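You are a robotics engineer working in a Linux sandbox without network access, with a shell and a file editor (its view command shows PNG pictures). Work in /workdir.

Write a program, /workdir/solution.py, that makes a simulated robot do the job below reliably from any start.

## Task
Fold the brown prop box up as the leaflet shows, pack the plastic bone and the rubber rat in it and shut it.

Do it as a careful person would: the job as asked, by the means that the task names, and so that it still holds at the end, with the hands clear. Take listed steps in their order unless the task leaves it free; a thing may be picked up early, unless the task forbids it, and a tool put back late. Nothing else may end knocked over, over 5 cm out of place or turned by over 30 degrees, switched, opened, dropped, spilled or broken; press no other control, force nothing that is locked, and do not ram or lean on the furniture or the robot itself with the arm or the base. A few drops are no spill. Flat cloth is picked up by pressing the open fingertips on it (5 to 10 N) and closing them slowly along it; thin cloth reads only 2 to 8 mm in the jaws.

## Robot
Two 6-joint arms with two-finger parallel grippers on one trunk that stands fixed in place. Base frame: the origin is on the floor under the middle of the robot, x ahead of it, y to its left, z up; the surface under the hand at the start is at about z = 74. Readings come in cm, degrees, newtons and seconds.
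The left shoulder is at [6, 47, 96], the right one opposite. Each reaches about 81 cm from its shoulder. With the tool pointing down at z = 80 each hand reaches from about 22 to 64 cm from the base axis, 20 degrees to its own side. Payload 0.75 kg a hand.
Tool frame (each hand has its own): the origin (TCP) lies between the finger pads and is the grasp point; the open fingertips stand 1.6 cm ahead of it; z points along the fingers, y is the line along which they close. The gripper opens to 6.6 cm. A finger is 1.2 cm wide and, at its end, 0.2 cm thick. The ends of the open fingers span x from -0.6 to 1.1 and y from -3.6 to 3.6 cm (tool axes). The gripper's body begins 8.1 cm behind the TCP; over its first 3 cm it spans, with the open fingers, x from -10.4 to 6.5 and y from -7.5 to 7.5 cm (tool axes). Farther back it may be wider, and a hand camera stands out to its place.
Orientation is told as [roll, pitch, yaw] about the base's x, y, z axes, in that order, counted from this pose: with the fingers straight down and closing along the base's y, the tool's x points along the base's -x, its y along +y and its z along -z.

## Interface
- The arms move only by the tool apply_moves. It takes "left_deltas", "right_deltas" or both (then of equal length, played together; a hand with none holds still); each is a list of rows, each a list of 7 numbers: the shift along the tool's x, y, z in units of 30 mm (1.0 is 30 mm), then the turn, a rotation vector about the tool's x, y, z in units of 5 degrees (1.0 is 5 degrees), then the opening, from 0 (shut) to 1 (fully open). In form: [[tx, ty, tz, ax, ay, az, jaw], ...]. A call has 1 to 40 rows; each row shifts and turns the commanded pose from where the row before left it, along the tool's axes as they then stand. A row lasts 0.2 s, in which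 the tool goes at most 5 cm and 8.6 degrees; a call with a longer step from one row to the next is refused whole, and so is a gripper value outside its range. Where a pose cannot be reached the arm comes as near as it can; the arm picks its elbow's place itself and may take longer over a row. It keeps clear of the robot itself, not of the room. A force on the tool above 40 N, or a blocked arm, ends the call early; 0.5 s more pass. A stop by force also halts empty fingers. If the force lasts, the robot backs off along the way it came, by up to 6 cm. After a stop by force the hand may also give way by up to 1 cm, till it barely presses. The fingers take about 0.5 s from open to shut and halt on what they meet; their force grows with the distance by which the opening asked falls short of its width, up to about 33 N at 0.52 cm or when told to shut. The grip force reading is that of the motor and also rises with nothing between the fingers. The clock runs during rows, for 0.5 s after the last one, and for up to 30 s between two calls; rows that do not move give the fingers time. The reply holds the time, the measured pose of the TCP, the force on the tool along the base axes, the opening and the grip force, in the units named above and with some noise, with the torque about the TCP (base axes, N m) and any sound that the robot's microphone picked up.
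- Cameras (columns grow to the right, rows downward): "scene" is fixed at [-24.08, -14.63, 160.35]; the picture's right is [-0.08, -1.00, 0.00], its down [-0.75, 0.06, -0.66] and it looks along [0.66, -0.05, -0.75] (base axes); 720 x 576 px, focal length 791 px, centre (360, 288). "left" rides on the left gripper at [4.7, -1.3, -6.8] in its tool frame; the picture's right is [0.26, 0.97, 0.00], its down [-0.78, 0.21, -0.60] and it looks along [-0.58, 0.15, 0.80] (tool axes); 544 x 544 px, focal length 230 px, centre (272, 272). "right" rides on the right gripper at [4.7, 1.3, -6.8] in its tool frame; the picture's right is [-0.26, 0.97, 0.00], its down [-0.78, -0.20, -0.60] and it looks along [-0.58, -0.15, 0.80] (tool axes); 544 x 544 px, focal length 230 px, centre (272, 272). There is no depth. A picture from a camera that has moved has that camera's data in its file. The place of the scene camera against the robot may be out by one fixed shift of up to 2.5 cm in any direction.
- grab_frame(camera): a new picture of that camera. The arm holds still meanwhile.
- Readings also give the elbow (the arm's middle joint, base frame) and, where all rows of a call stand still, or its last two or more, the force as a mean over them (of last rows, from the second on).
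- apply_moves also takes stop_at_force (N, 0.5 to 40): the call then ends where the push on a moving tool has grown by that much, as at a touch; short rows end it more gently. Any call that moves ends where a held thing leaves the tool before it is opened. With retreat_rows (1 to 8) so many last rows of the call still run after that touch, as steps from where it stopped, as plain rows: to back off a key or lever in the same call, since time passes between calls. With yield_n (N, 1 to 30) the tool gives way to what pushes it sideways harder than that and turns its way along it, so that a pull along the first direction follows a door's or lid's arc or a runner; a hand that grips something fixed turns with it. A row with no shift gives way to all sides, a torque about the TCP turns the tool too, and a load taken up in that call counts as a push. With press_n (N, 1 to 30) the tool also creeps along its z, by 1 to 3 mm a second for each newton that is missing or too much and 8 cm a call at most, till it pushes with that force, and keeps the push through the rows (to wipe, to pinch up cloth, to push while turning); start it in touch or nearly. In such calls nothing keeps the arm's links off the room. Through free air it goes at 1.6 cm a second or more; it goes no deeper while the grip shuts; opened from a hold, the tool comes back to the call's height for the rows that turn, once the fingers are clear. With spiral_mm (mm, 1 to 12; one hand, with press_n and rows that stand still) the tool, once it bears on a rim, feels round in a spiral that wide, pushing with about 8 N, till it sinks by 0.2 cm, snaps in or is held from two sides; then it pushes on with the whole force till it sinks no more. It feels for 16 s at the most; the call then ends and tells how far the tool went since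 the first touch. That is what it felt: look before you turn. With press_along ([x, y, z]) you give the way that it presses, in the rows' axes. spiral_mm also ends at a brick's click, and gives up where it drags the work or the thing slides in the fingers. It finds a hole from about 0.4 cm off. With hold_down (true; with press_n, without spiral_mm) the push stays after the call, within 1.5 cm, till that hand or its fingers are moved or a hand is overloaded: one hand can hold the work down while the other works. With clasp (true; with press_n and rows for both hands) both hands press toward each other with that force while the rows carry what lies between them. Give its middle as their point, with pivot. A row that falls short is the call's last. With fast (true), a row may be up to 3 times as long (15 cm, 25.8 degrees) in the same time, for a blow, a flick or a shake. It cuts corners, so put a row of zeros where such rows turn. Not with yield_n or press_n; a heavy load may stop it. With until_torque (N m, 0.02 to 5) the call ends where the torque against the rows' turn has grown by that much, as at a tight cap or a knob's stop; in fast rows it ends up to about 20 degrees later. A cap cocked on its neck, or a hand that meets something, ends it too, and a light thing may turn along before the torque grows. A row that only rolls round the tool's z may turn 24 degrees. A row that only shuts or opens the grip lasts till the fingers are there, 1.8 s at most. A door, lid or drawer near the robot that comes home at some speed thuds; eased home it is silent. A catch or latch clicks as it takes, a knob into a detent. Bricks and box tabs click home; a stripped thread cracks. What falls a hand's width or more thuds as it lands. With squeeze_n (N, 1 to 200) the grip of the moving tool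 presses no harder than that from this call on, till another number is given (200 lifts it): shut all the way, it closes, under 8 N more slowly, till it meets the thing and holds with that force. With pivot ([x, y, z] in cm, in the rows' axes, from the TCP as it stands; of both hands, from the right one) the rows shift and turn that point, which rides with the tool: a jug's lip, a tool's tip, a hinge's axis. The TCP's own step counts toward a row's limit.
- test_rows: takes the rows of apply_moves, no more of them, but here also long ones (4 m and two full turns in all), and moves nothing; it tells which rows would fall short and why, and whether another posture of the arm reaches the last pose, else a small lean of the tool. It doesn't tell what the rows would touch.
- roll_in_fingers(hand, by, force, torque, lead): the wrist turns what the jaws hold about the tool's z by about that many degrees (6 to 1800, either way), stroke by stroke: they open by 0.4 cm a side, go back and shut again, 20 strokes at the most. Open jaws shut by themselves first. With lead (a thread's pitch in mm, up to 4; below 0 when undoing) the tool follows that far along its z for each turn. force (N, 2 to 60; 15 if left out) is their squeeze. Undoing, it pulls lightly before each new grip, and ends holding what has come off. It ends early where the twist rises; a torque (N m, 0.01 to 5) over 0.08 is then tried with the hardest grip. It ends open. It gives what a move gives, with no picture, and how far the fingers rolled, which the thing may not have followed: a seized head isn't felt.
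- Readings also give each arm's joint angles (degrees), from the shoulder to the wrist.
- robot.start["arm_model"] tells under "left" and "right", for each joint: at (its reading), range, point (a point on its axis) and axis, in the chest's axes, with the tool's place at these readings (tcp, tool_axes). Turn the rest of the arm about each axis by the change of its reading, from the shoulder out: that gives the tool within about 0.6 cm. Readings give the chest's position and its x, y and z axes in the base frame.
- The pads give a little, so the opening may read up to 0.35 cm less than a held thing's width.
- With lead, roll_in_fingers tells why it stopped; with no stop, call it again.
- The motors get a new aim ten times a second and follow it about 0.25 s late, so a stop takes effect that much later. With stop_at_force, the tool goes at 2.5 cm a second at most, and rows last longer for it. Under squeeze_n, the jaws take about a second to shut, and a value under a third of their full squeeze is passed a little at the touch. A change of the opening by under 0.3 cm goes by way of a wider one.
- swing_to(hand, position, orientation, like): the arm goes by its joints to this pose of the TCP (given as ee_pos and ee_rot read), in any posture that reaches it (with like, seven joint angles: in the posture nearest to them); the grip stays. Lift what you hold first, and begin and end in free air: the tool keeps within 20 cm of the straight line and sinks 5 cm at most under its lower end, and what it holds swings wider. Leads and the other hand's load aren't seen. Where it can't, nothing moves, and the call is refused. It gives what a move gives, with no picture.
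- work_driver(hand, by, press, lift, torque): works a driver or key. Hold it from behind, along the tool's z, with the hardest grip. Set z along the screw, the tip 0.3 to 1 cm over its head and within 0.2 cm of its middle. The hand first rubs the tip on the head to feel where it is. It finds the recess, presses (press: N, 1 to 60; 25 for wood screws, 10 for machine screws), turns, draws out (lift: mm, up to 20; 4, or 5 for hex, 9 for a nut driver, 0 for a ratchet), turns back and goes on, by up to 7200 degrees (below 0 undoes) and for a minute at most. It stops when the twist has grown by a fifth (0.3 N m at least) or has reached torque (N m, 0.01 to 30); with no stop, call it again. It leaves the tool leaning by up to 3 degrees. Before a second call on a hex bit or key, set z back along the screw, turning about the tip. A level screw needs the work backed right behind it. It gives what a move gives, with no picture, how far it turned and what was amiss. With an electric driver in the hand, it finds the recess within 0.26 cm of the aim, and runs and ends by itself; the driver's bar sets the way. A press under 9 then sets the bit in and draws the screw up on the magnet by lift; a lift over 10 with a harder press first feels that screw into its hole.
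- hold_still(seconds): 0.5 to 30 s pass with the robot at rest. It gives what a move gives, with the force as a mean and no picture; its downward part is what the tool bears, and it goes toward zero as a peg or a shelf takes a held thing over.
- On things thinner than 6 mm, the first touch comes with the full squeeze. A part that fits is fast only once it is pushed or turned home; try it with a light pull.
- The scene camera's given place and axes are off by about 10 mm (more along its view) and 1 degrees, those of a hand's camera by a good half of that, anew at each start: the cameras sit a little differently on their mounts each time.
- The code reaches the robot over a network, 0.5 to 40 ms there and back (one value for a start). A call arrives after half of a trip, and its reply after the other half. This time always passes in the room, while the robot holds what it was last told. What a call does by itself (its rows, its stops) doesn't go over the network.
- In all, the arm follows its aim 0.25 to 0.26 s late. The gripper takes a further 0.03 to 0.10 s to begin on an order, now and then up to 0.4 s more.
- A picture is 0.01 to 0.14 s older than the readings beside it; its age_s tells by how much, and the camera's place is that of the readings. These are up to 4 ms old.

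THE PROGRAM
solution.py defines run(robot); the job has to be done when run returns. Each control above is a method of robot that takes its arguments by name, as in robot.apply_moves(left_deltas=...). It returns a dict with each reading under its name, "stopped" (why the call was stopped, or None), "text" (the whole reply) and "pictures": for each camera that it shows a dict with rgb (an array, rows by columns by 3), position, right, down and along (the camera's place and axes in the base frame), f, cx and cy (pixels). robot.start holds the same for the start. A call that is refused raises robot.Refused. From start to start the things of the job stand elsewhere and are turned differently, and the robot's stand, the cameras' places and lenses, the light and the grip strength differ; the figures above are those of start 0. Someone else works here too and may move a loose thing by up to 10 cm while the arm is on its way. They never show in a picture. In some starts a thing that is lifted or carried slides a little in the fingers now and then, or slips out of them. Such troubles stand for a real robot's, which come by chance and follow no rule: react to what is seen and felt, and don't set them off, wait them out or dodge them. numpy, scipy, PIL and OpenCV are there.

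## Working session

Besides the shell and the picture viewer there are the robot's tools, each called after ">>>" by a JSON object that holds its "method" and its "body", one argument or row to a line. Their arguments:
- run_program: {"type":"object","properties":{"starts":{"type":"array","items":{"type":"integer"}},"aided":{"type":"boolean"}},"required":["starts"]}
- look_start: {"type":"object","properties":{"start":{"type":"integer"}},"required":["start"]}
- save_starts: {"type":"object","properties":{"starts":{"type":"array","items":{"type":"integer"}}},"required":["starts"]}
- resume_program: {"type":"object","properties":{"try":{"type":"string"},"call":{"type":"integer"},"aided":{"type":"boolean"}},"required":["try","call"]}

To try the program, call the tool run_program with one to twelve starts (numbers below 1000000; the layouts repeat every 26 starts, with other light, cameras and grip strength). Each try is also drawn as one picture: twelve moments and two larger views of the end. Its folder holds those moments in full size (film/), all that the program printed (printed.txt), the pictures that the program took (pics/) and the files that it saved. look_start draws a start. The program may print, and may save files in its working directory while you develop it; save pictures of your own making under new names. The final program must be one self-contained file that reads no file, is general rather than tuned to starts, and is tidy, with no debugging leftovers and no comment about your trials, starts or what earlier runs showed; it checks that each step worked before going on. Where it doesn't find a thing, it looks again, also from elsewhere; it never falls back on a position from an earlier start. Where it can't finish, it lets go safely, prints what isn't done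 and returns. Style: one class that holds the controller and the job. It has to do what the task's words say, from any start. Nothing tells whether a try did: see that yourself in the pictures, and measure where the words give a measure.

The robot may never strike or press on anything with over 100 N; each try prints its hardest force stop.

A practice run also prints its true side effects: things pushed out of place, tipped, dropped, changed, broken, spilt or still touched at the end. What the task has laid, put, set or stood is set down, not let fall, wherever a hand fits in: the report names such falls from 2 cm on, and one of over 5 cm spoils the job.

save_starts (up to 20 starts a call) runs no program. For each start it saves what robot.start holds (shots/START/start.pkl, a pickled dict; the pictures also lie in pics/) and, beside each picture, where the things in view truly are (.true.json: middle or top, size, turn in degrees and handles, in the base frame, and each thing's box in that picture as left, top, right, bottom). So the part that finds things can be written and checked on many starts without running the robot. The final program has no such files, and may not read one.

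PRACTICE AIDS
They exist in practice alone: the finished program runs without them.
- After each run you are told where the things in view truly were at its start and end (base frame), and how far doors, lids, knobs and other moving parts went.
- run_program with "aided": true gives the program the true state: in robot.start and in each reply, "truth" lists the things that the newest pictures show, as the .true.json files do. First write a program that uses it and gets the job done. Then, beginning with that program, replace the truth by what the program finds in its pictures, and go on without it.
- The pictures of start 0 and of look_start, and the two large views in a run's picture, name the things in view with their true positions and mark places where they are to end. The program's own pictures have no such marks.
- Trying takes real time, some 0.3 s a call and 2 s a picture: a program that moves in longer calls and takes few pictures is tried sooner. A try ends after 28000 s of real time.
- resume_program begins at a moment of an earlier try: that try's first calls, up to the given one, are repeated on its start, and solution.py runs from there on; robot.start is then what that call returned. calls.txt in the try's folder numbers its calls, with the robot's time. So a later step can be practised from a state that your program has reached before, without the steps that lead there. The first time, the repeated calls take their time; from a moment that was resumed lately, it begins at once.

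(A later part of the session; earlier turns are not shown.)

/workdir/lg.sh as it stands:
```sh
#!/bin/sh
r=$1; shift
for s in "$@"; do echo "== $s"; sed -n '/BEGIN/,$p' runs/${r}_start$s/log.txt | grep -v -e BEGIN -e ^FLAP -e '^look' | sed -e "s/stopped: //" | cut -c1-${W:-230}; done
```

```bash
cd /workdir; W=330 ./lg.sh 020 15 41 67 93
```

```text
== 15
#19 shove (0.0,0.0,0.0) (1.5,-0.2,0.0) 14  B(1.4,0.0)-1
  !46 r (7.7,-0.1,0.5) e(0.1,-0.1,0.0) F(-2,-5,3) w0.4 stopped in row 11 (right): the held thing left the tool
#49 lift left side [0 w-1.6,-1.8 0 d-1.3F(6,4,18)g0k0.3] [0 w-0.2,-1.8 9 d-0.4F(0,-3,19)g0k0.3] [9 w-0.2,-1.1 52 d-0.7F(4,1,20)g9k0.4] [22 w-1.1,-1.2 66 d-0.7F(6,5,19)g9k0.7] [31 w-1.3,-1.4 79 d-0.5F(5,3,20)g7k0.8] shut 125 d-0.4F(-2,-5,3)g3 -> ls=72 B(-0.9,0.2)-1
#57 fold left side -4.4 71.8: 96:98F(9,11,2)g0d0.1z-0.1 124:126F(7,3,20)g0d0.0z0.0 153:140F(0,-8,11)g6d-0.4z0.4 -> ls=84 B(-0.6,0.0)1
#65 fold left side -4.8 83.6: 103:105F(9,11,4)g0d0.0z-0.1 128:124F(4,-4,23)g0d0.0z0.1 153:142F(0,-5,14)g6d-0.3z0.4 -> lfe=-3 lbe=-3 B(-0.5,-0.2)0
  !70 r (-10.5,-0.2,0.1) e(-0.4,-0.2,0.0) F(5,5,7) w6.6 right OUT: row 1 (row 1: the arm would meet the robot's body; short by 0.7 cm and 1.0 degr
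  !71 r (-10.5,-0.1,0.2) e(-1.0,-0.5,-2.3) F(5,3,5) w5.4 right OUT: row 1 (row 1: the arm would meet the robot's body; short by 0.3 cm and 1.0 degr
  !72 r (-10.5,-0.1,0.2) e(0.2,-0.1,-3.9) F(5,9,5) w4.2 right OUT: row 1 (row 1: the arm would meet the robot's body; short by 0.4 cm and 1.0 degr
  !87 r (-9.2,0.3,2.2) e(-1.6,0.3,1.7) F(1,0,5) w2.9 stopped in row 6 (right): F at 41 N 
#90 lift right side [0 w0.9,-0.3 0 d0.0F(5,3,5)g0] [0 w-0.4,-0.9 47 d-0.0F(-12,-11,23)g8] [19 w-0.1,-0.9 67 d0.1F(-12,-14,23)g8] [32 w-0.2,-1.2 80 d0.2F(-14,-13,22)g8] shut 80 d-0.2F(1,0,5)g12 -> rs=70 B(0.3,0.3)-1
#98 fold right side -4.2 69.7: 94:95F(-10,-14,20)g0d0.2z-0.1 124:120F(-12,-12,28)g0d0.2z0.0 153:141F(4,6,14)g8k0.9d-0.3z0.2 -> rs=85 rfe=-4 rbe=-4 B(0.5,0.2)0
#106 fold right side -4.8 84.9: 104:105F(-13,-13,18)g0d0.2z-0.1 129:124F(-13,-10,24)g0k1.0d0.1z-0.0 153:143F(5,6,12)g6k0.9d-0.5z0.2 -> rfe=-6 rbe=-7 B(0.6,0.2)0
#117 sweep left back ear 22 30:4F(10,5,6)g0(0.0,0.0)0 90:11F(-6,-12,23)g14(2.5,3.5)-26 t1 140:10F(-8,-10,22)g20(8.2,5.6)-61 t1 -> 1.5 bw=0 ls=85 lbe=2 l=-0 B(8.7,4.3)-67
  !124 r (5.2,4.9,1.2) e(-0.2,0.1,0.5) F(8,-14,5) w2.4 stopped in row 11 (right): the held thing left the tool
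#127 sweep left front ear 15 30:3F(8,-16,7)g0k0.3(0.0,-0.1)0 90:8F(-10,21,-4)g0k0.3(2.3,-4.0)31 140:4F(8,-14,5)g1(11.3,-4.0)85 -> 1.4 ls=85 B(11.8,-3.5)91
#137 sweep right back ear 28 30:5F(-15,-4,20)g0k0.3(0.0,0.0)0 90:9F(-12,-3,21)g13(-2.1,2.9)25 t1 140:10F(7,-2,9)g21(-8.3,4.4)66 t1 -> 1.4 rs=86 rbe=1 bw=0 l=-0 B(-8.7,4.3)66
#147 sweep right front ear 14 30:1F(-11,12,26)g0(0.1,-0.1)0 90:9F(-8,8,21)g8(-1.9,-3.3)-26 t1 140:9F(-4,9,28)g21(-6.7,-5.5)-57 t1 -> 1.5 rs=86 rfe=2 fw=0 B(-7.4,-5.2)-63
#148  r (-17.1,4.4,25.9) e(-0.1,0.2,-0.2) F(1,0,-8) w6.0 |  B(-7.4,-5.2)-63 
== 41
#19 shove (0.0,0.0,0.0) (1.5,-0.2,0.0) 14  B(1.3,0.0)-1
lift left side [0 w-1.6,-1.7 0 d-1.2F(4,4,15)g0k0.3] [0 w-1.5,-1.7 0 d-1.1F(7,5,14)g0k0.4] [0 w-1.5,-1.7 0 d-1.1F(5,3,13)g0k0.7] [0 w-1.4,-1.8 0 d-1.1F(3,2,15)g0k0.9] [1 w-1.6,-1.8 0 d-1.1F(4,4,12)g0]
  !49 r (-10.2,0.0,4.3) e(0.0,0.0,3.1) F(1,3,7) w6.6 right OUT: row 4 (row 4: the arm would meet the robot's body; short by 0.8 cm and 0.0 degr
  !50 r (-10.2,0.0,4.3) e(0.0,0.0,4.3) F(2,3,6) w6.6 right OUT: row 1 (row 1: the arm would meet the robot's body; short by 0.7 cm and 1.0 degr
  !51 r (-10.2,0.0,4.3) e(-0.3,0.0,4.2) F(1,4,5) w6.6 right OUT: row 1 (row 1: the arm would meet the robot's body; short by 0.8 cm and 1.0 degr
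  !52 r (-10.3,-0.1,4.1) e(-1.1,-0.4,1.5) F(0,1,5) w4.8 right OUT: row 1 (row 1: the arm would meet the robot's body; short by 0.7 cm and 1.0 degr
  !54 r (-10.4,-0.6,3.8) e(-0.1,-0.6,2.5) F(1,-9,5) w6.5 right OUT: row 2 (row 2: the arm would meet the robot's body; short by 1.3 cm and 1.0 degr
  !55 r (-10.3,-0.4,3.2) e(-0.1,-0.4,3.2) F(-1,-10,6) w6.5 right OUT: row 2 (row 2: the arm would meet the robot's body; short by 1.1 cm and 0.0 degr
  !56 r (-10.3,-0.4,3.2) e(-0.4,-0.3,3.2) F(2,-6,6) w6.5 right OUT: row 1 (row 1: the arm would meet the robot's body; short by 0.6 cm and 1.0 degr
  !57 r (-10.6,-0.4,1.6) e(-1.4,-0.7,-0.9) F(-3,-7,5) w5.0 right OUT: row 3 (row 3: the arm would meet the robot's body; short by 0.9 cm and 0.0 degr
  !61 r (-9.9,0.2,0.1) e(0.1,0.2,0.1) F(0,-4,5) w6.6 right OUT: row 3 (row 3: the arm would meet the robot's body; short by 0.7 cm and 1.0 degr
  !62 r (-9.9,0.2,0.1) e(-0.6,-0.1,-2.4) F(0,1,6) w4.9 right OUT: row 1 (row 1: the arm would meet the robot's body; short by 0.4 cm and 1.0 degr
  !63 r (-9.9,0.2,0.1) e(0.4,0.2,-3.9) F(1,2,6) w4.5 right OUT: row 1 (row 1: the arm would meet the robot's body; short by 0.4 cm and 1.0 degr
lift right side [0 w0.5,-1.3 0 d0.0F(0,1,5)g0] [0 w0.4,-1.1 0 d0.0F(-3,-7,5)g0] [0 w0.5,-1.2 0 d-0.6F(0,1,6)g0] [0 w-0.4,-1.7 3 d-0.2F(-8,-9,15)g0] [3 w-0.1,-1.1 54 d0.0F(-14,-11,20)g6]
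#75  r (-4.7,-24.3,25.8) e(-0.1,0.1,-0.2) F(7,4,0) w6.6 | rs=23 B(0.8,0.2)-1 
== 67
#19 shove (0.0,0.0,0.0) (1.5,-0.2,0.0) 14  B(1.2,0.2)-1
  !40 r (9.3,-0.4,1.6) e(0.2,-0.5,-0.5) F(0,-3,4) w5.3 stopped in row 15 (right): the held thing left the tool
  !45 r (9.3,-0.2,1.5) e(0.2,-0.3,-0.7) F(-2,-4,4) w5.3 stopped in row 14 (right): the held thing left the tool
lift left side [0 w-1.6,-1.8 0 d-1.3F(5,5,20)g0k0.3] [0 w-0.2,-1.5 45 d-0.8F(12,6,17)g6k0.3] [20 w-0.2,-1.4 61 d-1.0F(8,5,20)g6k0.5] [27 w-1.5,-0.2 29 d-1.3F(0,-3,4)g0k0.6] [27 w-1.5,-0.2 29 d-1.4F(-2,-4,4)g0k0.7]
  !50 r (-10.2,0.0,0.4) e(-0.1,0.0,0.4) F(0,3,9) w6.5 right OUT: row 7 (row 7: the arm would meet the robot's body; short by 0.5 cm and 1.0 degr
  !51 r (-10.2,0.0,0.4) e(-0.3,0.0,0.3) F(0,2,8) w6.5 right OUT: row 1 (row 1: the arm would meet the robot's body; short by 0.6 cm and 1.0 degr
  !52 r (-10.2,-0.1,0.3) e(-1.0,-0.4,-2.2) F(0,-1,7) w4.7 right OUT: row 1 (row 1: the arm would meet the robot's body; short by 0.5 cm and 0.0 degr
  !55 r (-10.3,-0.2,0.1) e(-0.1,-0.2,0.1) F(1,0,11) w6.6 right OUT: row 8 (row 8: the arm would meet the robot's body; short by 0.3 cm and 1.0 degr
  !56 r (-10.3,-0.2,0.1) e(-0.3,-0.2,0.1) F(0,0,11) w6.6 right OUT: row 2 (row 2: the arm would meet the robot's body; short by 0.3 cm and 1.0 degr
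  !57 r (-10.1,-0.2,0.1) e(-0.8,-0.5,-2.5) F(1,-1,10) w5.7 right OUT: row 2 (row 2: the arm would meet the robot's body; short by 0.7 cm and 1.0 degr
  !58 r (-10.2,-0.2,0.1) e(0.1,-0.2,-3.9) F(0,-2,10) w5.5 right OUT: row 1 (row 1: the arm would meet the robot's body; short by 0.3 cm and 1.0 degr
  !60 r (-10.4,-0.2,0.2) e(-0.2,-0.2,0.1) F(-1,-4,12) w6.6 right OUT: row 9 (row 9: the arm would meet the robot's body; short by 0.4 cm and 1.0 degr
  !61 r (-10.4,-0.2,0.2) e(-0.5,-0.2,0.1) F(0,-5,12) w6.6 right OUT: row 2 (row 2: the arm would meet the robot's body; short by 0.5 cm and 1.0 degr
  !62 r (-10.0,-0.2,0.1) e(-0.8,-0.5,-2.4) F(1,-9,10) w5.3 right OUT: row 3 (row 3: the arm would meet the robot's body; short by 0.6 cm and 1.0 degr
  !63 r (-10.2,-0.1,0.1) e(0.1,-0.2,-3.9) F(0,-9,12) w5.0 right OUT: row 1 (row 1: the arm would meet the robot's body; short by 0.4 cm and 1.0 degr
  !65 r (-10.4,-0.2,0.1) e(-0.2,-0.2,0.1) F(1,2,13) w6.6 right OUT: row 9 (row 9: the arm would meet the robot's body; short by 0.4 cm and 1.0 degr
  !66 r (-10.3,-0.2,0.1) e(-0.3,-0.2,0.1) F(2,4,14) w6.3 right OUT: row 4 (row 4: the arm would meet the robot's body; short by 0.4 cm and 0.0 degr
  !67 r (-9.9,-0.2,0.2) e(-0.7,-0.6,-2.4) F(1,-9,14) w5.2 right OUT: row 3 (row 3: the arm would meet the robot's body; short by 0.5 cm and 1.0 degr
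  !68 r (-9.7,-0.2,1.4) e(0.3,0.1,-2.3) F(5,7,5) w5.0 stopped in row 9 (right): F at 40 N 
  !70 r (-10.0,0.0,0.0) e(0.2,0.0,-0.1) F(3,6,5) w6.6 right OUT: row 10 (row 10: the arm would meet the robot's body; short by 0.4 cm and 1.0 de
  !71 r (-10.0,0.0,0.0) e(-0.1,0.0,-0.1) F(4,7,6) w6.6 right OUT: row 1 (row 1: the arm would meet the robot's body; short by 0.3 cm and 1.0 degr
lift right side [0 w0.4,-1.4 0 d0.0F(0,-1,7)g0k0.9] [1 w0.5,-0.4 1 d0.2F(1,-1,10)g6k1.0] [1 w0.5,-0.8 1 d-0.1F(1,-9,10)g4k1.0] [1 w0.2,-0.9 1 d-0.3F(1,-9,14)g8k1.0] [0 w0.5,-1.8 1 d-0.5F(-7,-8,23)g0k1.0]
#75  r (0.6,-24.2,25.7) e(-0.3,-0.2,-0.4) F(10,6,4) w6.6 | ls=24 B(0.6,0.2)0 
== 93
#19 shove (0.0,0.0,0.0) (1.5,-0.2,0.0) 14  B(1.1,0.0)-1
lift left side [0 w-1.6,-1.7 0 d-1.3F(1,1,14)g0k0.3] [0 w-1.5,-1.7 0 d-1.2F(5,4,11)g0k0.4] [0 w-1.5,-1.7 0 d-1.3F(1,2,14)g0k0.8] [0 w-1.5,-1.7 0 d-1.1F(3,3,12)g0] [0 w-1.5,-1.7 0 d-1.1F(5,4,10)g0]
  !49 r (-10.4,-0.1,4.6) e(0.2,-0.1,3.4) F(2,3,6) w6.6 right OUT: row 4 (row 4: the arm would meet the robot's body; short by 1.3 cm and 0.0 degr
  !50 r (-10.4,-0.1,4.5) e(0.1,-0.1,4.5) F(1,1,7) w6.6 right OUT: row 1 (row 1: the arm would meet the robot's body; short by 0.7 cm and 1.0 degr
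  !51 r (-10.4,-0.2,4.5) e(-0.3,-0.1,4.5) F(0,2,7) w6.6 right OUT: row 1 (row 1: the arm would meet the robot's body; short by 0.7 cm and 1.0 degr
  !52 r (-10.4,-0.2,4.4) e(-1.0,-0.6,2.0) F(0,2,5) w5.5 right OUT: row 1 (row 1: the arm would meet the robot's body; short by 0.7 cm and 1.0 degr
  !54 r (-10.4,-0.4,3.7) e(0.3,-0.5,2.5) F(10,7,-5) w6.5 right OUT: row 1 (row 1: the arm would meet the robot's body; short by 0.9 cm and 1.0 degr
  !55 r (-10.3,-0.5,3.7) e(0.2,-0.4,3.7) F(10,5,-6) w6.5 right OUT: row 1 (row 1: the arm would meet the robot's body; short by 0.4 cm and 0.0 degr
  !56 r (-10.3,-0.5,3.8) e(-0.2,-0.4,3.7) F(9,1,-6) w6.5 right OUT: row 1 (row 1: the arm would meet the robot's body; short by 0.5 cm and 1.0 degr
  !57 r (-10.9,-0.3,3.8) e(-1.4,-0.7,1.3) F(0,-4,2) w5.2 right OUT: row 2 (row 2: the arm would meet the robot's body; short by 1.0 cm and 0.0 degr
  !60 r (-10.4,0.2,0.7) e(0.1,0.3,0.6) F(2,4,5) w6.6 right OUT: row 2 (row 2: the arm would meet the robot's body; short by 0.3 cm and 0.0 degr
  !61 r (-10.4,0.2,0.7) e(-0.3,0.2,0.6) F(2,4,6) w6.6 right OUT: row 1 (row 1: the arm would meet the robot's body; short by 0.7 cm and 1.0 degr
  !62 r (-10.5,0.0,0.5) e(-1.1,-0.4,-2.0) F(1,4,2) w5.7 right OUT: row 1 (row 1: the arm would meet the robot's body; short by 0.5 cm and 0.0 degr
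  !63 r (-10.5,0.0,0.4) e(0.1,0.0,-3.6) F(-1,-3,2) w4.5 right OUT: row 1 (row 1: the arm would meet the robot's body; short by 0.4 cm and 1.0 degr
  !65 r (-10.5,-0.2,0.4) e(0.1,-0.1,0.4) F(6,3,7) w6.5 right OUT: row 3 (row 3: the arm would meet the robot's body; short by 0.3 cm and 0.0 degr
  !66 r (-10.5,-0.2,0.4) e(-0.4,-0.1,0.4) F(5,3,6) w6.5 right OUT: row 1 (row 1: the arm would meet the robot's body; short by 0.7 cm and 1.0 degr
  !67 r (-10.8,-0.2,0.3) e(-1.3,-0.5,-2.1) F(2,0,6) w5.0 right OUT: row 1 (row 1: the arm would meet the robot's body; short by 0.5 cm and 0.0 degr
  !68 r (-10.8,-0.2,0.3) e(-0.1,-0.2,-3.7) F(2,0,6) w4.1 right OUT: row 1 (row 1: the arm would meet the robot's body; short by 0.4 cm and 1.0 degr
  !69 r (-10.4,-0.2,0.6) e(0.2,-0.2,-0.7) F(1,2,2) w6.6 stopped in row 4 (right): the arm was blocked (hand on the robot's body)
  !70 r (-10.4,-0.1,0.5) e(0.2,-0.1,0.5) F(1,-1,3) w6.6 right OUT: row 1 (row 1: the arm would meet the robot's body; short by 0.4 cm and 1.0 degr
  !71 r (-10.4,-0.1,0.5) e(-0.3,-0.1,0.5) F(0,-1,3) w6.6 right OUT: row 1 (row 1: the arm would meet the robot's body; short by 0.7 cm and 1.0 degr
  !72 r (-10.4,-0.1,0.5) e(-1.0,-0.5,-2.0) F(3,2,4) w5.4 right OUT: row 1 (row 1: the arm would meet the robot's body; short by 0.4 cm and 0.0 degr
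  !73 r (-10.4,-0.2,0.5) e(0.2,-0.2,-3.5) F(1,0,4) w4.2 right OUT: row 1 (row 1: the arm would meet the robot's body; short by 0.4 cm and 1.0 degr
lift right side [0 w0.9,-0.2 0 d0.0F(0,2,5)g0] [0 w0.7,-0.5 0 d0.0F(0,-4,2)g0] [0 w0.9,-0.0 0 d0.0F(1,4,2)g0] [0 w0.8,-0.7 0 d0.0F(2,0,6)g0] [0 w0.9,-0.3 0 d0.0F(3,2,4)g0]
#75  r (-3.3,-23.8,25.6) e(-0.3,-0.1,-0.5) F(8,4,1) w6.6 |  B(0.0,0.0)0 
```

```bash
cd /workdir && ls && ls dev runs | head -100 && wc -l dev/*.py && cat mk.sh lg.sh
```

```text
dev
fake.py
geo.py
leaf.py
lg.sh
maps.py
mk.sh
outline.py
pics
runs
shots
solution.py
start0
t1.py
t10.py
t11.py
t12.py
t13.py
t14.py
t2.py
t3.py
t4.py
t5.py
t6.py
t7.py
t8.py
t9.py
v
dev:
e1.py
e10.py
e11.py
e12.py
e13.py
e14.py
e15.py
e16.py
e2.py
e3.py
e4.py
e5.py
e6.py
e7.py
e8.py
e9.py
est0.py
fit0.py
lib0.py
lib1.py
lib2.py
model.py
ops.py
ops2.py
ops3.py

runs:
003_start0
004_start15
004_start5
005_start9
006_start1
006_start16
007_start1
008_start103
008_start129
008_start155
008_start25
008_start51
008_start77
009_start1
009_start25
009_start51
010_start103
010_start129
010_start155
010_start25
010_start51
010_start77
011_start103
011_start129
011_start155
011_start25
011_start51
011_start77
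012_start31
012_start5
012_start57
012_start83
013_start15
013_start41
013_start67
013_start93
014_start15
014_start41
015_start15
015_start41
016_start15
016_start41
017_start15
017_start41
018_start15
018_start41
018_start67
018_start93
019_start15
020_start15
020_start41
020_start67
020_start93
   18 dev/e1.py
   36 dev/e10.py
   19 dev/e11.py
   17 dev/e12.py
   41 dev/e13.py
   27 dev/e14.py
   18 dev/e15.py
    7 dev/e16.py
   13 dev/e2.py
   21 dev/e3.py
   22 dev/e4.py
   27 dev/e5.py
   29 dev/e6.py
   27 dev/e7.py
   37 dev/e8.py
    8 dev/e9.py
   82 dev/est0.py
   71 dev/fit0.py
   48 dev/lib0.py
   86 dev/lib1.py
  111 dev/lib2.py
   43 dev/model.py
   59 dev/ops.py
   21 dev/ops2.py
   73 dev/ops3.py
  961 total
#!/bin/sh
cat dev/lib1.py dev/model.py dev/fit0.py dev/est0.py dev/lib2.py dev/ops.py "$@" | grep -v '^from model' > solution.py
#!/bin/sh
r=$1; shift
for s in "$@"; do echo "== $s"; sed -n '/BEGIN/,$p' runs/${r}_start$s/log.txt | grep -v -e BEGIN -e ^FLAP -e '^look' | sed -e "s/stopped: //" | cut -c1-${W:-230}; done
```

```bash
cd /workdir && cat dev/lib1.py dev/model.py
```

```text
import numpy as np, pickle, time, cv2, os
from scipy.spatial.transform import Rotation as Rot
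np.set_printoptions(precision=2,suppress=True,linewidth=170)
R0=np.diag([-1.,1,-1]); CT=np.array([[0,0,1],[0,1,0],[-1,0,0.]])
def rot(rpy): return Rot.from_euler('xyz',rpy,degrees=True).as_matrix()@R0
def rpy(R): return Rot.from_matrix(R@R0).as_euler('xyz',degrees=True)
def RV(v): return cv2.Rodrigues(np.radians(np.array(v,float)))[0]
def VR(R): return np.degrees(Rot.from_matrix(R).as_rotvec())
def A(*a): return np.array(a,float)
def unit(v): v=np.array(v,float); return v/np.linalg.norm(v)
def RX(a): return RV([a,0,0])
def RY(a): return RV([0,a,0])
def RZ(a): return RV([0,0,a])
SG={'left':-1,'right':1}; L1,L2,L3,EL=30.59,30.0,19.97,78.69
LIM=np.array([[-175,175],[-104,70],[2,178],[-175,175],[-105,126],[-175,175.]])
def shoulder(h): return A(6,-47*SG[h],96.01)
def fk(h,q):
    Ra=RZ(q[0]); e=shoulder(h)+L1*(Ra@RY(q[1]-EL))[:,0]; Rf=Ra@RY(q[1]+q[2]-90); w=e+L2*Rf[:,0]
    R4=Rf@RX(q[3]); R5=R4@RY(q[4]); R=R5@RX(q[5])@CT
    return w+L3*R[:,2],R,np.array([[0,0,1],Ra[:,1],Ra[:,1],Rf[:,0],R4[:,1],R5[:,0]]),np.array([shoulder(h),shoulder(h),e,w,w,w])
def ik(h,p,R,near=None):
    d=p-L3*R[:,2]-shoulder(h); r=np.linalg.norm(d)
    if r>L1+L2-.02: return None
    el=np.degrees(np.arcsin(d[2]/r)+np.arccos((L1**2+r*r-L2**2)/(2*L1*r))); bend=np.degrees(np.arccos((r*r-L1**2-L2**2)/(2*L1*L2)))
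    q=A(np.degrees(np.arctan2(d[1],d[0])),EL-el,bend+90-EL,0,0,0)
    M=(RZ(q[0])@RY(q[1]+q[2]-90)).T@R@CT.T
    q[3:]=np.degrees([np.arctan2(M[1,0],-M[2,0]),np.arccos(np.clip(M[0,0],-1,1)),np.arctan2(M[0,1],M[0,2])])
    if near is not None:
        alt=q*[1,1,1,1,-1,1]+[0,0,0,180,0,180]
        c=[near+(x-near+180)%360-180 for x in (q,alt)]
        q=min(c,key=lambda x:abs(x-near).sum())
    return q
def margin(q): return -99 if q is None else min((q-LIM[:,0]).min(),(LIM[:,1]-q).min())
def readq(h,r):
    s=SG[h]; q=np.array(r[h+'_joint angles'])[[0,1,3,4,5,6]]*[s,1,1,s,1,s]
    k=ik(h,np.array(r[h+'_ee_pos']),rot(r[h+'_ee_rot']),q)
    return q if k is None or abs(k-q).max()>3 else k
STD=('clock','ee_pos','ee_rot','force','torque','grip_width','grip_force','joint angles','elbow','chest position','chest axes','mean force')
class Bot:
    def __init__(s,robot):
        s.r=robot; s.last=robot.start; s.log=[]; s.T={}; s.out=open('log.txt','w'); s.calls=0
        s.q={h:readq(h,s.last) for h in SG}
        s.cmd={h:s.meas(h) for h in SG}
        s.jaw={h:min(1,s.last[h+'_grip_width']/6.59) for h in SG}
        s.note(robot.start)
    def say(s,*a): print(*a,file=s.out,flush=True)
    def note(s,r):
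        for t in r.get('truth',[]): s.T[t['name'].replace('brown prop box ','')]=t
    def meas(s,h): return np.array(s.last[h+'_ee_pos']),rot(s.last[h+'_ee_rot'])
    def rows(s,h,wps,jaw,step,rstep):
        p0,Ra=s.cmd[h]; rows=[]
        for p,R in wps:
            p=np.array(p,float); rv=VR(Ra.T@R)
            n=int(max(1,np.ceil(np.linalg.norm(p-p0)/step-1e-6),np.ceil(np.linalg.norm(rv)/rstep-1e-6)))
            for i in range(n):
                rows.append([float(x) for x in list(Ra.T@(p-p0)/n/3)+list(rv/n/5)+[jaw]])
                Ra=Ra@RV(rv/n)
                q=ik(h,p0+(p-p0)*(i+1)/n,Ra,s.q[h])
                if margin(q)<1: s.say('UNREACHABLE',h,p,q)
                else: s.q[h]=q
            p0=p;Ra=R
        s.cmd[h]=(p0,Ra)
        return rows
    def path(s,h,wps,jaw=None,step=3,rstep=8,quiet=False,**kw):
        if jaw is not None: s.jaw[h]=jaw
        rows=s.rows(h,wps,s.jaw[h],step,rstep)
        for i in range(0,len(rows),40):
            r=s.r.apply_moves(**{h+'_deltas':rows[i:i+40]},**kw); s.last=r; s.note(r); s.calls+=1
            if r['stopped']: break
        p,R=s.meas(h)
        extra=[l for l in r['text'].split('\n') if l.split(':')[0].replace('left_','').replace('right_','') not in STD and 'allow a turn' not in l]
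        if not quiet or extra: s.say(f"#{s.calls} {r['clock']:.1f}",h[0],'cmd',s.cmd[h][0],'err',p-s.cmd[h][0],VR(R@s.cmd[h][1].T).round(1),'F',r[h+'_force'],extra or '')
        if r['stopped'] or 'out of reach' in r['text']: s.cmd[h]=(p,R); s.q[h]=readq(h,r)
        return r
    def go(s,h,p,R=None,**kw): return s.path(h,[(p,s.cmd[h][1] if R is None else R)],**kw)
    def travel(s,h,p,R,zmin=None,**kw):
        q0=s.q[h]; q1=ik(h,p,R); n=int(abs(q1-q0).max()/5)+1
        wps=[fk(h,q0+(q1-q0)*(i+1)/n)[:2] for i in range(n)]
        return s.path(h,wps,**kw)
    def pic(s,cam,tag=''):
        r=s.r.grab_frame(camera=cam); s.note(r); s.calls+=1
        s.log.append(dict(tag=tag,cam=cam,pic=r['pictures'][cam],read={k:v for k,v in s.last.items() if k not in('pictures','text','truth')},truth=dict(s.T),cmd=dict(s.cmd)))
        return r['pictures'][cam]
    def save(s): pickle.dump(s.log,open('log.pkl','wb'))
    def frame(s):
        b=s.T['brown prop box']; return A(*b['centre'][:2],74),RZ(b['yaw']+180)
import numpy as np, cv2
from scipy.spatial.transform import Rotation as Rot
def RV(v): return Rot.from_rotvec(np.radians(v)).as_matrix()
def VR(R): return np.degrees(Rot.from_matrix(R).as_rotvec())
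def A(*a): return np.array(a,float)
def mirror(p): return [(-x,y) for x,y in p][::-1]
SIDE=[(8.15,-8.32),(13.05,-8.32),(13.05,8.33),(8.15,8.33)]
FEAR=[(8.42,8.33),(12.92,8.33),(12.92,11.9),(11.9,14.28),(8.42,14.28)]
BEAR=[(8.42,-8.32),(8.42,-14.0),(11.9,-14.0),(12.92,-12.0),(12.92,-8.32)]
WING=[(7.7,-14.3),(7.7,-29.3),(11.68,-27.75),(11.68,-18.85),(10.25,-16.5),(8.75,-14.9)]
PANELS={
 'base':(None,None,None,[(-8.15,-8.65),(8.15,-8.65),(8.15,8.67),(-8.15,8.67)]),
 'left side':('base',(8.15,0),(0,-1),SIDE),
 'right side':('base',(-8.15,0),(0,1),mirror(SIDE)),
 'left front ear':('left side',(0,8.33),(1,0),FEAR),
 'right front ear':('right side',(0,8.33),(1,0),mirror(FEAR)),
 'left back ear':('left side',(0,-8.32),(-1,0),BEAR),
 'right back ear':('right side',(0,-8.32),(-1,0),mirror(BEAR)),
 'front wall':('base',(0,8.67),(1,0),[(-8.15,8.67),(8.15,8.67),(8.15,13.56),(-8.15,13.56)]),
 'wall top':('front wall',(0,13.56),(1,0),[(-7.85,13.56),(7.85,13.56),(7.85,14.24),(-7.85,14.24)]),
 'inner wall':('wall top',(0,14.24),(1,0),[(-7.85,14.24),(7.85,14.24),(7.66,18.82),(6.1,18.82),(6.1,19.1),(2.85,19.1),(2.85,18.82),(-2.85,18.82),(-2.85,19.1),(-6.1,19.1),(-6.1,18.82),(-7.66,18.82)]),
 'back wall':('base',(0,-8.65),(-1,0),[(-8.15,-13.55),(8.15,-13.55),(8.15,-8.65),(-8.15,-8.65)]),
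 'lid':('back wall',(0,-13.55),(-1,0),[(-7.7,-29.84),(7.7,-29.84),(7.7,-13.55),(-7.7,-13.55)]),
 'left lid wing':('lid',(7.7,0),(0,-1),WING),
 'right lid wing':('lid',(-7.7,0),(0,1),mirror(WING)),
 'lid flap':('lid',(0,-29.84),(-1,0),[(-5.95,-33.95),(5.95,-33.95),(6.96,-29.84),(-6.96,-29.84)]),
}
def panel_frames(ang):
    T={'base':(np.eye(3),A(0,0,0.15))}
    for n,(par,piv,ax,_) in PANELS.items():
        if par:
            R,t=T[par]; Q=RV(A(*ax,0)*ang.get(n,0)); p=A(*piv,0)
            T[n]=(R@Q,t+R@(p-Q@p))
    return T
def draw(rgb,Rc,c,o,F,ang,f=230.1,cx=272,cy=272,col=(0,255,0),s=1):
    T=panel_frames(ang)
    for n,(par,piv,ax,poly) in PANELS.items():
        R,t=T[n]; P=np.array([(x,y,.15) for x,y in poly]); P=np.concatenate([np.linspace(P[i],P[(i+1)%len(P)],12) for i in range(len(P))])
        Q=((P@R.T+t)@F.T+o-c)@Rc.T
        ok=Q[:,2]>1; uv=((Q[:,:2]/np.maximum(Q[:,2:],1)*f+[cx,cy])*s-.5)
        for i in range(len(P)-1):
            if ok[i] and ok[i+1]: cv2.line(rgb,tuple((uv[i]*16).astype(int).tolist()),tuple((uv[i+1]*16).astype(int).tolist()),col,1,cv2.LINE_AA,4)
    return rgb
```

```bash
cd /workdir && cat dev/lib2.py dev/ops.py
```

```text
def V(v,d=1): return '('+','.join(f'{x+0:.{d}f}' for x in np.round(v,d)+0.)+')'
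KJ=A(1.4,4.2,5,.8,1.2,.17); FR=A(.15,1.14,.4,.15,.28,.17)
def grav(h,q):
    p,R,ax,pt=fk(h,q); up=unit(pt[2]-pt[1]); n=np.cross
    return sum(m*.0981*ax[1]@n(c-pt[1],[0,0,-1]) for m,c in [(0.8,pt[1]+up*21),(0.32,(pt[2]+pt[3])/2),(0.41,pt[3]-ax[3]*4),(0.72,p-R[:,2]*11.5)])
class Way:
    def __init__(s,p,R=None,F=(0,0,0),jaw=None,pt=None,n=None): s.p,s.R,s.F,s.jaw,s.pt,s.n=A(*p),R,A(*F),jaw,pt,n
class Ctl(Cal):
    def __init__(s,robot):
        super().__init__(robot)
        s.sg={h:np.zeros(6) for h in SG}; s.F={h:np.zeros(3) for h in SG}; s.pt={h:TIP for h in SG}; s.rec=[]; s.cap=39; s.low=1
    def aimed(s,h,q,sg,F):
        p,R,ax,pt=fk(h,q); g=grav(h,q)-6.5
        fr=FR+[0,.1*g,0,0,0,0]
        if F.any():
            F0=np.linalg.solve(np.hstack([np.cross(ax,(p-pt)/100),ax]),sg*fr*KJ)[:3]
            k=next((k for k in np.arange(1,.3,-.04) if np.linalg.norm(F0+k*F)<s.cap),.3); F=F*k; s.low=min(s.low,k)
        return q+sg*fr-[0,.39+.22*g,.05,0,0,0]+np.cross(ax,(p+R@s.pt[h]-pt)/100)@F/KJ
    def row(s,h,q,sg,F,jaw):
        p,R=fk(h,s.aimed(h,q,sg,F))[:2]; p0,Ra=s.cmd[h]; d=Ra.T@(p-p0); w=VR(Ra.T@R)
        k=min(1,4.8/max(np.linalg.norm(d),1e-9),8.4/max(np.linalg.norm(w),1e-9)); d,w=d*k,w*k
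        s.cmd[h]=(p0+Ra@d,Ra@RV(w))
        return [float(x) for x in (*d/3,*w/5,jaw)]
    def play(s,seq,learn=.5,tag='',pre=True,**kw):
        """seq: hand -> list of (q,F,jaw), equal lengths"""
        rows={h:[] for h in seq}
        for i in range(len(next(iter(seq.values())))):
            new={h:np.clip(s.sg[h]+(seq[h][i][0]-s.q[h])/.03,-1,1) for h in seq}
            if pre and any((abs(new[h]-s.sg[h])*FR).max()>.6 for h in seq):
                for h in seq: rows[h].append(s.row(h,s.q[h],new[h],s.F[h],s.jaw[h]))
            for h in seq:
                s.q[h],s.F[h],s.jaw[h]=seq[h][i]; s.sg[h]=new[h]
                rows[h].append(s.row(h,s.q[h],s.sg[h],s.F[h],s.jaw[h]))
        for h in seq: rows[h].append(s.row(h,s.q[h],s.sg[h],s.F[h],s.jaw[h]))
        for i in range(0,len(rows[h]),40):
            r=s.r.apply_moves(**{h+'_deltas':rows[h][i:i+40] for h in seq},**kw); s.last=r; s.note(r); s.calls+=1
            if r['stopped']: break
        extra=[l for l in r['text'].split('\n') if l.split(':')[0].replace('left_','').replace('right_','') not in STD and 'allow a turn' not in l and 'stops so far' not in l]
        out=''
        for h in seq:
            p,R=s.meas(h); pd,Rd=fk(h,s.q[h])[:2]; o,F=s.E.box()
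            e=p+R@s.pt[h]-pd-Rd@s.pt[h]
            out+=f" {h[0]} {V(s.where(h,s.pt[h]))} e{V(F.T@e)} F{V(F.T@r[h+'_force'],0)} w{r[h+'_grip_width']:.1f}"
            s.rec.append(dict(h=h,qc=ik(h,*s.cmd[h],s.q[h]),qm=readq(h,r),qd=s.q[h],sg=s.sg[h],F=r[h+'_force'],T=r[h+'_torque'],Fd=s.F[h],stop=r['stopped'],n=s.calls))
            if r['stopped'] or 'out of reach' in r['text']:
                s.cmd[h]=(p,R); s.q[h]=readq(h,r); s.F[h]=np.zeros(3); s.sg[h]=np.zeros(6)
            elif learn and not s.F[h].any():
                s.cmd[h]=(s.cmd[h][0]+learn*(p-pd),RV(learn*VR(R@Rd.T))@s.cmd[h][1])
        extra=' '.join(extra).replace('stopped: ','').replace('the force on the tool passed its limit','F').replace(' hand','').replace('out of reach, approached as far as the arm can','OUT').split('(the readings')[0].split('; the commanded')[0]
        if tag!='-': s.say(f"#{s.calls} {tag}{out} |",s.angles(),extra[:90])
        elif extra: s.say(f"  !{s.calls}{out}",extra[:90])
        return r
    def solve(s,h,pb,Rb,pt,near):
        o,F=s.E.box(); R=F@Rb; p=o+F@A(*pb)-R@pt; x=s.E.x[s.E.sl(h)]; pm,Rm=p,R; q=near
        for i in range(3):
            q=ik(h,pm,Rm,near)
            if margin(q)<2: s.save(); raise RuntimeError(f'no reach {h} {pb} {q}')
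            if i==2: return q
            pt_,Rt=arm_true(h,q,x); pm=pm+p-pt_; Rm=R@Rt.T@Rm
    def planned(s,h):
        o,F=s.E.box(); p,R=arm_true(h,s.q[h],s.E.x[s.E.sl(h)]); return F.T@(p+R@s.pt[h]-o),F.T@R
    def mv(s,step=2,turn=5,**kw):
        plans={h:kw.pop(h) for h in SG if h in kw}; plans={h:(v if isinstance(v,list) else [v]) for h,v in plans.items()}
        seq={h:[] for h in plans}; Fb=s.E.box()[1]; cur={}
        for h in plans:
            if plans[h][0].pt is not None: s.pt[h]=plans[h][0].pt
            cur[h]=(*s.planned(h),s.F[h],s.jaw[h],s.q[h])
        for ws in zip(*plans.values()):
            n=1
            for h,w in zip(plans,ws):
                if w.R is None: w.R=cur[h][1]
                if w.jaw is None: w.jaw=cur[h][3]
                n=max(n,w.n or 1,np.linalg.norm(w.p-cur[h][0])/step,np.linalg.norm(VR(w.R@cur[h][1].T))/turn,np.linalg.norm(Fb@w.F-cur[h][2])/4)
            n=int(np.ceil(n-1e-3))
            for h,w in zip(plans,ws):
                p,R,F,j,q=cur[h]; rv=VR(w.R@R.T)
                for t in np.arange(1,n+1)/n:
                    q=s.solve(h,p+(w.p-p)*t,RV(rv*t)@R,s.pt[h],q); seq[h].append((q,F+(Fb@w.F-F)*t,j+(w.jaw-j)*t))
                cur[h]=(w.p,w.R,Fb@w.F,w.jaw,q)
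        return s.play(seq,**kw)
    def swing(s,jaw=None,**kw):
        qs={h:kw.pop(h) for h in SG if h in kw}
        for h,w in qs.items():
            if isinstance(w,Way):
                if w.pt is not None: s.pt[h]=w.pt
                if w.jaw is not None: s.jaw[h]=w.jaw
                qs[h]=s.solve(h,w.p,w.R,s.pt[h],None)
        n=int(max(max(abs(q-s.q[h]).max()/6,np.linalg.norm(fk(h,q)[0]-fk(h,s.q[h])[0])/3.5,np.linalg.norm(VR(fk(h,q)[1].T@fk(h,s.q[h])[1]))/6.5) for h,q in qs.items()))+1
        return s.play({h:[(s.q[h]+(q-s.q[h])*t,np.zeros(3),s.jaw[h] if jaw is None else jaw) for t in np.arange(1,n+1)/n] for h,q in qs.items()},pre=False,**kw)
    def travel(s,h,p,R,jaw=None): return s.swing(jaw=jaw,**{h:ik(h,p,R)})
    def ang(s,n): return s.T.get(n,{'now':0})['now']
    def wd(s,h): return s.last[h+'_grip_width']
    def shift(s):
        o,F=s.E.box(); return F.T@(A(*s.T['brown prop box']['centre'])-o)
    def angles(s,all=False):
        b=s.T['brown prop box']; o,F=s.E.box(); old=s.__dict__.setdefault('shown',{}); ch={n:t['now'] for n,t in s.T.items() if 'now' in t and abs(t['now']-(0 if all else old.get(n,0)))>2.5}; old.update(ch)
        return ' '.join(f"{''.join(w[0] for w in n.split())}={a:.0f}" for n,a in ch.items())+f" B{V((F.T@(A(*b['centre'])-o))[:2])}{(b['yaw']-s.E.x[-1])%360-180:.0f}"+(f" t{b['tilt']}" if b['tilt'] else '')
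    def save(s): pickle.dump(s.log,open('log.pkl','wb')); pickle.dump(s.rec,open('rec.pkl','wb'))
    def wait(s,t): s.last=s.r.hold_still(seconds=t); s.calls+=1; s.note(s.last); s.say(f'#{s.calls} wait',t,s.angles())
    def sync(s):
        t=s.T['brown prop box']; s.E.x[-3:-1]=t['centre'][:2]; d=(t['yaw']-s.E.x[-1])%360-180; s.E.x[-1]+=d if abs(d)>.9 else 0
    def store(s): pickle.dump({k:getattr(s,k) for k in 'E cmd q jaw T calls sg F pt'.split()}|dict(E=(s.E.x,s.E.P)),open(f'state{s.calls}.pkl','wb'))
    def load(s,f):
        d=pickle.load(open(f,'rb')); T={**d['T'],**s.T}; E=Est([0,0],0); E.x,E.P=d['E']; s.__dict__.update(d); s.E=E; s.T=T
PARK={'left':A(28,34,102),'right':A(28,-42,102)}
def begin(robot,n=5):
    b=Ctl(robot); b.start_est()
    for h,oth in (('left','right'),('right','left')):
        b.travel(oth,PARK[oth],rot([0,0,0])); b.calibrate(h,n)
    b.travel('right',PARK['right'],rot([0,0,0])); b.pic('scene'); b.store(); b.say('BEGIN')
    return b
BODY=np.array([(-10.4,2.5,-10.2),(-10.4,-2.5,-10.2),(6.5,2,-7),(6.5,-2,-7),(2,7.5,-8.1),(-2,7.5,-8.1),(2,-7.5,-8.1),(-2,-7.5,-8.1)])
UP=A(0,0,1); CORNER=A(1.1,0,1.7)
class Flap:
    def __init__(s,b,h,hinge,u,t,L,lam=22,cs=1):
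        s.b,s.h,s.h0,s.u,s.t,s.L,s.lam,s.cs=b,h,A(*hinge,0),A(*u,0),A(*t,0),L,lam,cs
    def R(s,phi):
        f=np.radians(phi); c=s.u*np.cos(f)+UP*np.sin(f); l=np.radians(s.lam)
        z=(s.u*np.sin(f)-UP*np.cos(f))*np.cos(l)+s.t*np.sin(l); R=aim(z,c)
        return (R if s.cs*R[:,0]@s.t<0 else aim(z,-c)),c
    def way(s,ui,z,phi,w,cmd=None,F=0,n=None):
        R,c=s.R(phi)
        return Way(s.h0+s.u*ui+UP*z+c*w/2,R,F=(0,0,-F),jaw=np.clip((w if cmd is None else cmd)/6.59,0,1),pt=CORNER if s.cs>0 else A(-.6,0,1.7),n=n)
    def width(s,ui,phi,al):
        a,f=np.radians([al,phi]); return (s.L*np.cos(a)-ui)*np.cos(f)+(s.L*np.sin(a)-.15)*np.sin(f)
    def stroke(s,ui,al0,phi0,phi1,F,bite):
        a=np.radians(al0); r0=A(s.L*np.cos(a)-ui,s.L*np.sin(a)-.15); f=np.radians(phi0); hgt=r0@[-np.sin(f),np.cos(f)]
        out=[]
        for phi in np.r_[phi0+3,np.linspace(phi0+7,phi1,int((phi1-phi0-7)/5)+2)]:
            al=np.arange(0,120,.5); f=np.radians(phi); hh=-(s.L*np.cos(np.radians(al))-ui)*np.sin(f)+(s.L*np.sin(np.radians(al))-.15)*np.cos(f)
            al=al[np.argmin(abs(hh-hgt)+(al>phi+80))]; w=s.width(ui,phi,al); out.append(s.way(ui,.3,phi,w,w-bite,F))
        return out,al,w
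    def fold(s,sq=6,F=9,top=40,ui=-.55):
        b,h=s.b,s.h; mv=lambda w,**k:b.mv(**{h:w},**k); w0=s.L-ui; W=min(6.55,w0+1.3)
        b.swing(**{h:s.way(ui-.25,7,-4.5,W)}); mv(s.way(ui-.25,1.5,-4.5,W))
        mv([s.way(ui-.25,.4,-4.5,W,F=3,n=3),s.way(ui-.25,.4,-4.5,w0,F=3,n=3)],tag='touch')
        ui2=ui-.25
        mv([s.way(ui2,.3,-2.7,w0,F=F,n=2),s.way(ui2,.3,-2.7,w0,w0-.6,F,n=1),s.way(ui2,.3,-2.7,w0,w0-.6,F,n=3)],squeeze_n=sq,tag='bite')
        s.h0=s.h0+s.u*(ui2-ui)
        al=0; phi0=-2.7
        for k in range(2):
            ws,al,w=s.stroke(ui,al,phi0,top,F,.6); mv(ws,tag=f'stroke{k} a{al:.0f} w{w:.1f}')
            al-=21; w=s.width(ui,0,al); phi0=0
            mv([s.way(ui,.3,top,W,F=F,n=3),s.way(ui,.3,0,W,F=F)],tag='back')
            if k==0: mv([s.way(ui,.3,0,w,w-.6,F,n=4),s.way(ui,.3,0,w,w-.6,F,n=3)],tag=f'rebite w{w:.1f}')
        mv([s.way(ui,.3,0,w,F=F,n=4),s.way(ui,.3,8,w/2,F=F/2,n=4),s.way(-.15,.5,0,.3,0,n=4),s.way(-.15,.5,0,.3,0,n=3)],squeeze_n=12,tag='pinch')
    def bend(s,phi,hold=0):
        b,h=s.b,s.h; mv=lambda w,**k:b.mv(**{h:w},**k)
        P=lambda f,w=.3,c=0,n=None:s.way(-.35*np.sin(np.radians(f))-w/2*np.cos(np.radians(f)),.15+.35*np.cos(np.radians(f))-w/2*np.sin(np.radians(f)),f,w,c,n=n)
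        mv([P(0,n=5),P(0,n=2),P(phi/2),P(phi),P(phi,n=2)],learn=0,tag=f'bend{phi}')
        if hold: b.wait(hold)
        f=max(0,phi-20); mv([P(f),s.way(-2,1.5,0,4,n=5),s.way(-2,1.5,0,4,n=2)],learn=0,tag='let go')
    def leave(s): s.b.mv(**{s.h:s.way(-2,8,0,4)})
def begin_right(robot,n=6):
    b=Ctl(robot); b.start_est()
    b.travel('left',PARK['left'],rot([0,0,0])); b.calibrate('right',n)
    b.travel('right',PARK['right'],rot([0,0,0])); b.pic('scene'); b.store(); b.say('BEGIN')
    return b
def score(b,h,ways):
    o,F=b.E.box(); m=99; near=None
    for w in ways:
        R=F@w.R; q=ik(h,o+F@w.p-R@(TIP if w.pt is None else w.pt),R,near)
        if q is None: return -99
        near=q; m=min(m,margin(q),q[4]-15,q[2]-22); B=o+F@w.p+(BODY-(TIP if w.pt is None else w.pt))@R.T
        m=min(m,6*np.maximum(B[:,0]-19,B[:,2]-86).min(),6*(B[:,2]-75).min())
    return m
def best_flap(b,h,hg,u,t,L,ss,lams):
    c=[Flap(b,h,A(*hg)+A(*t)*s,u,A(*t)*sg,L,lam,cs) for s in ss for sg in (1,-1) for lam in lams for cs in (1,-1)]
    sc=[score(b,h,[f.way(-.6,.3,p,6.5) for p in range(-5,41,9)]+[f.way(-2,8,0,4)]) for f in c]; f=c[int(np.argmax(sc))]
    b.say('FLAP',hg,f.h0,f.t,f.lam,f.cs,round(max(sc))); return f
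```

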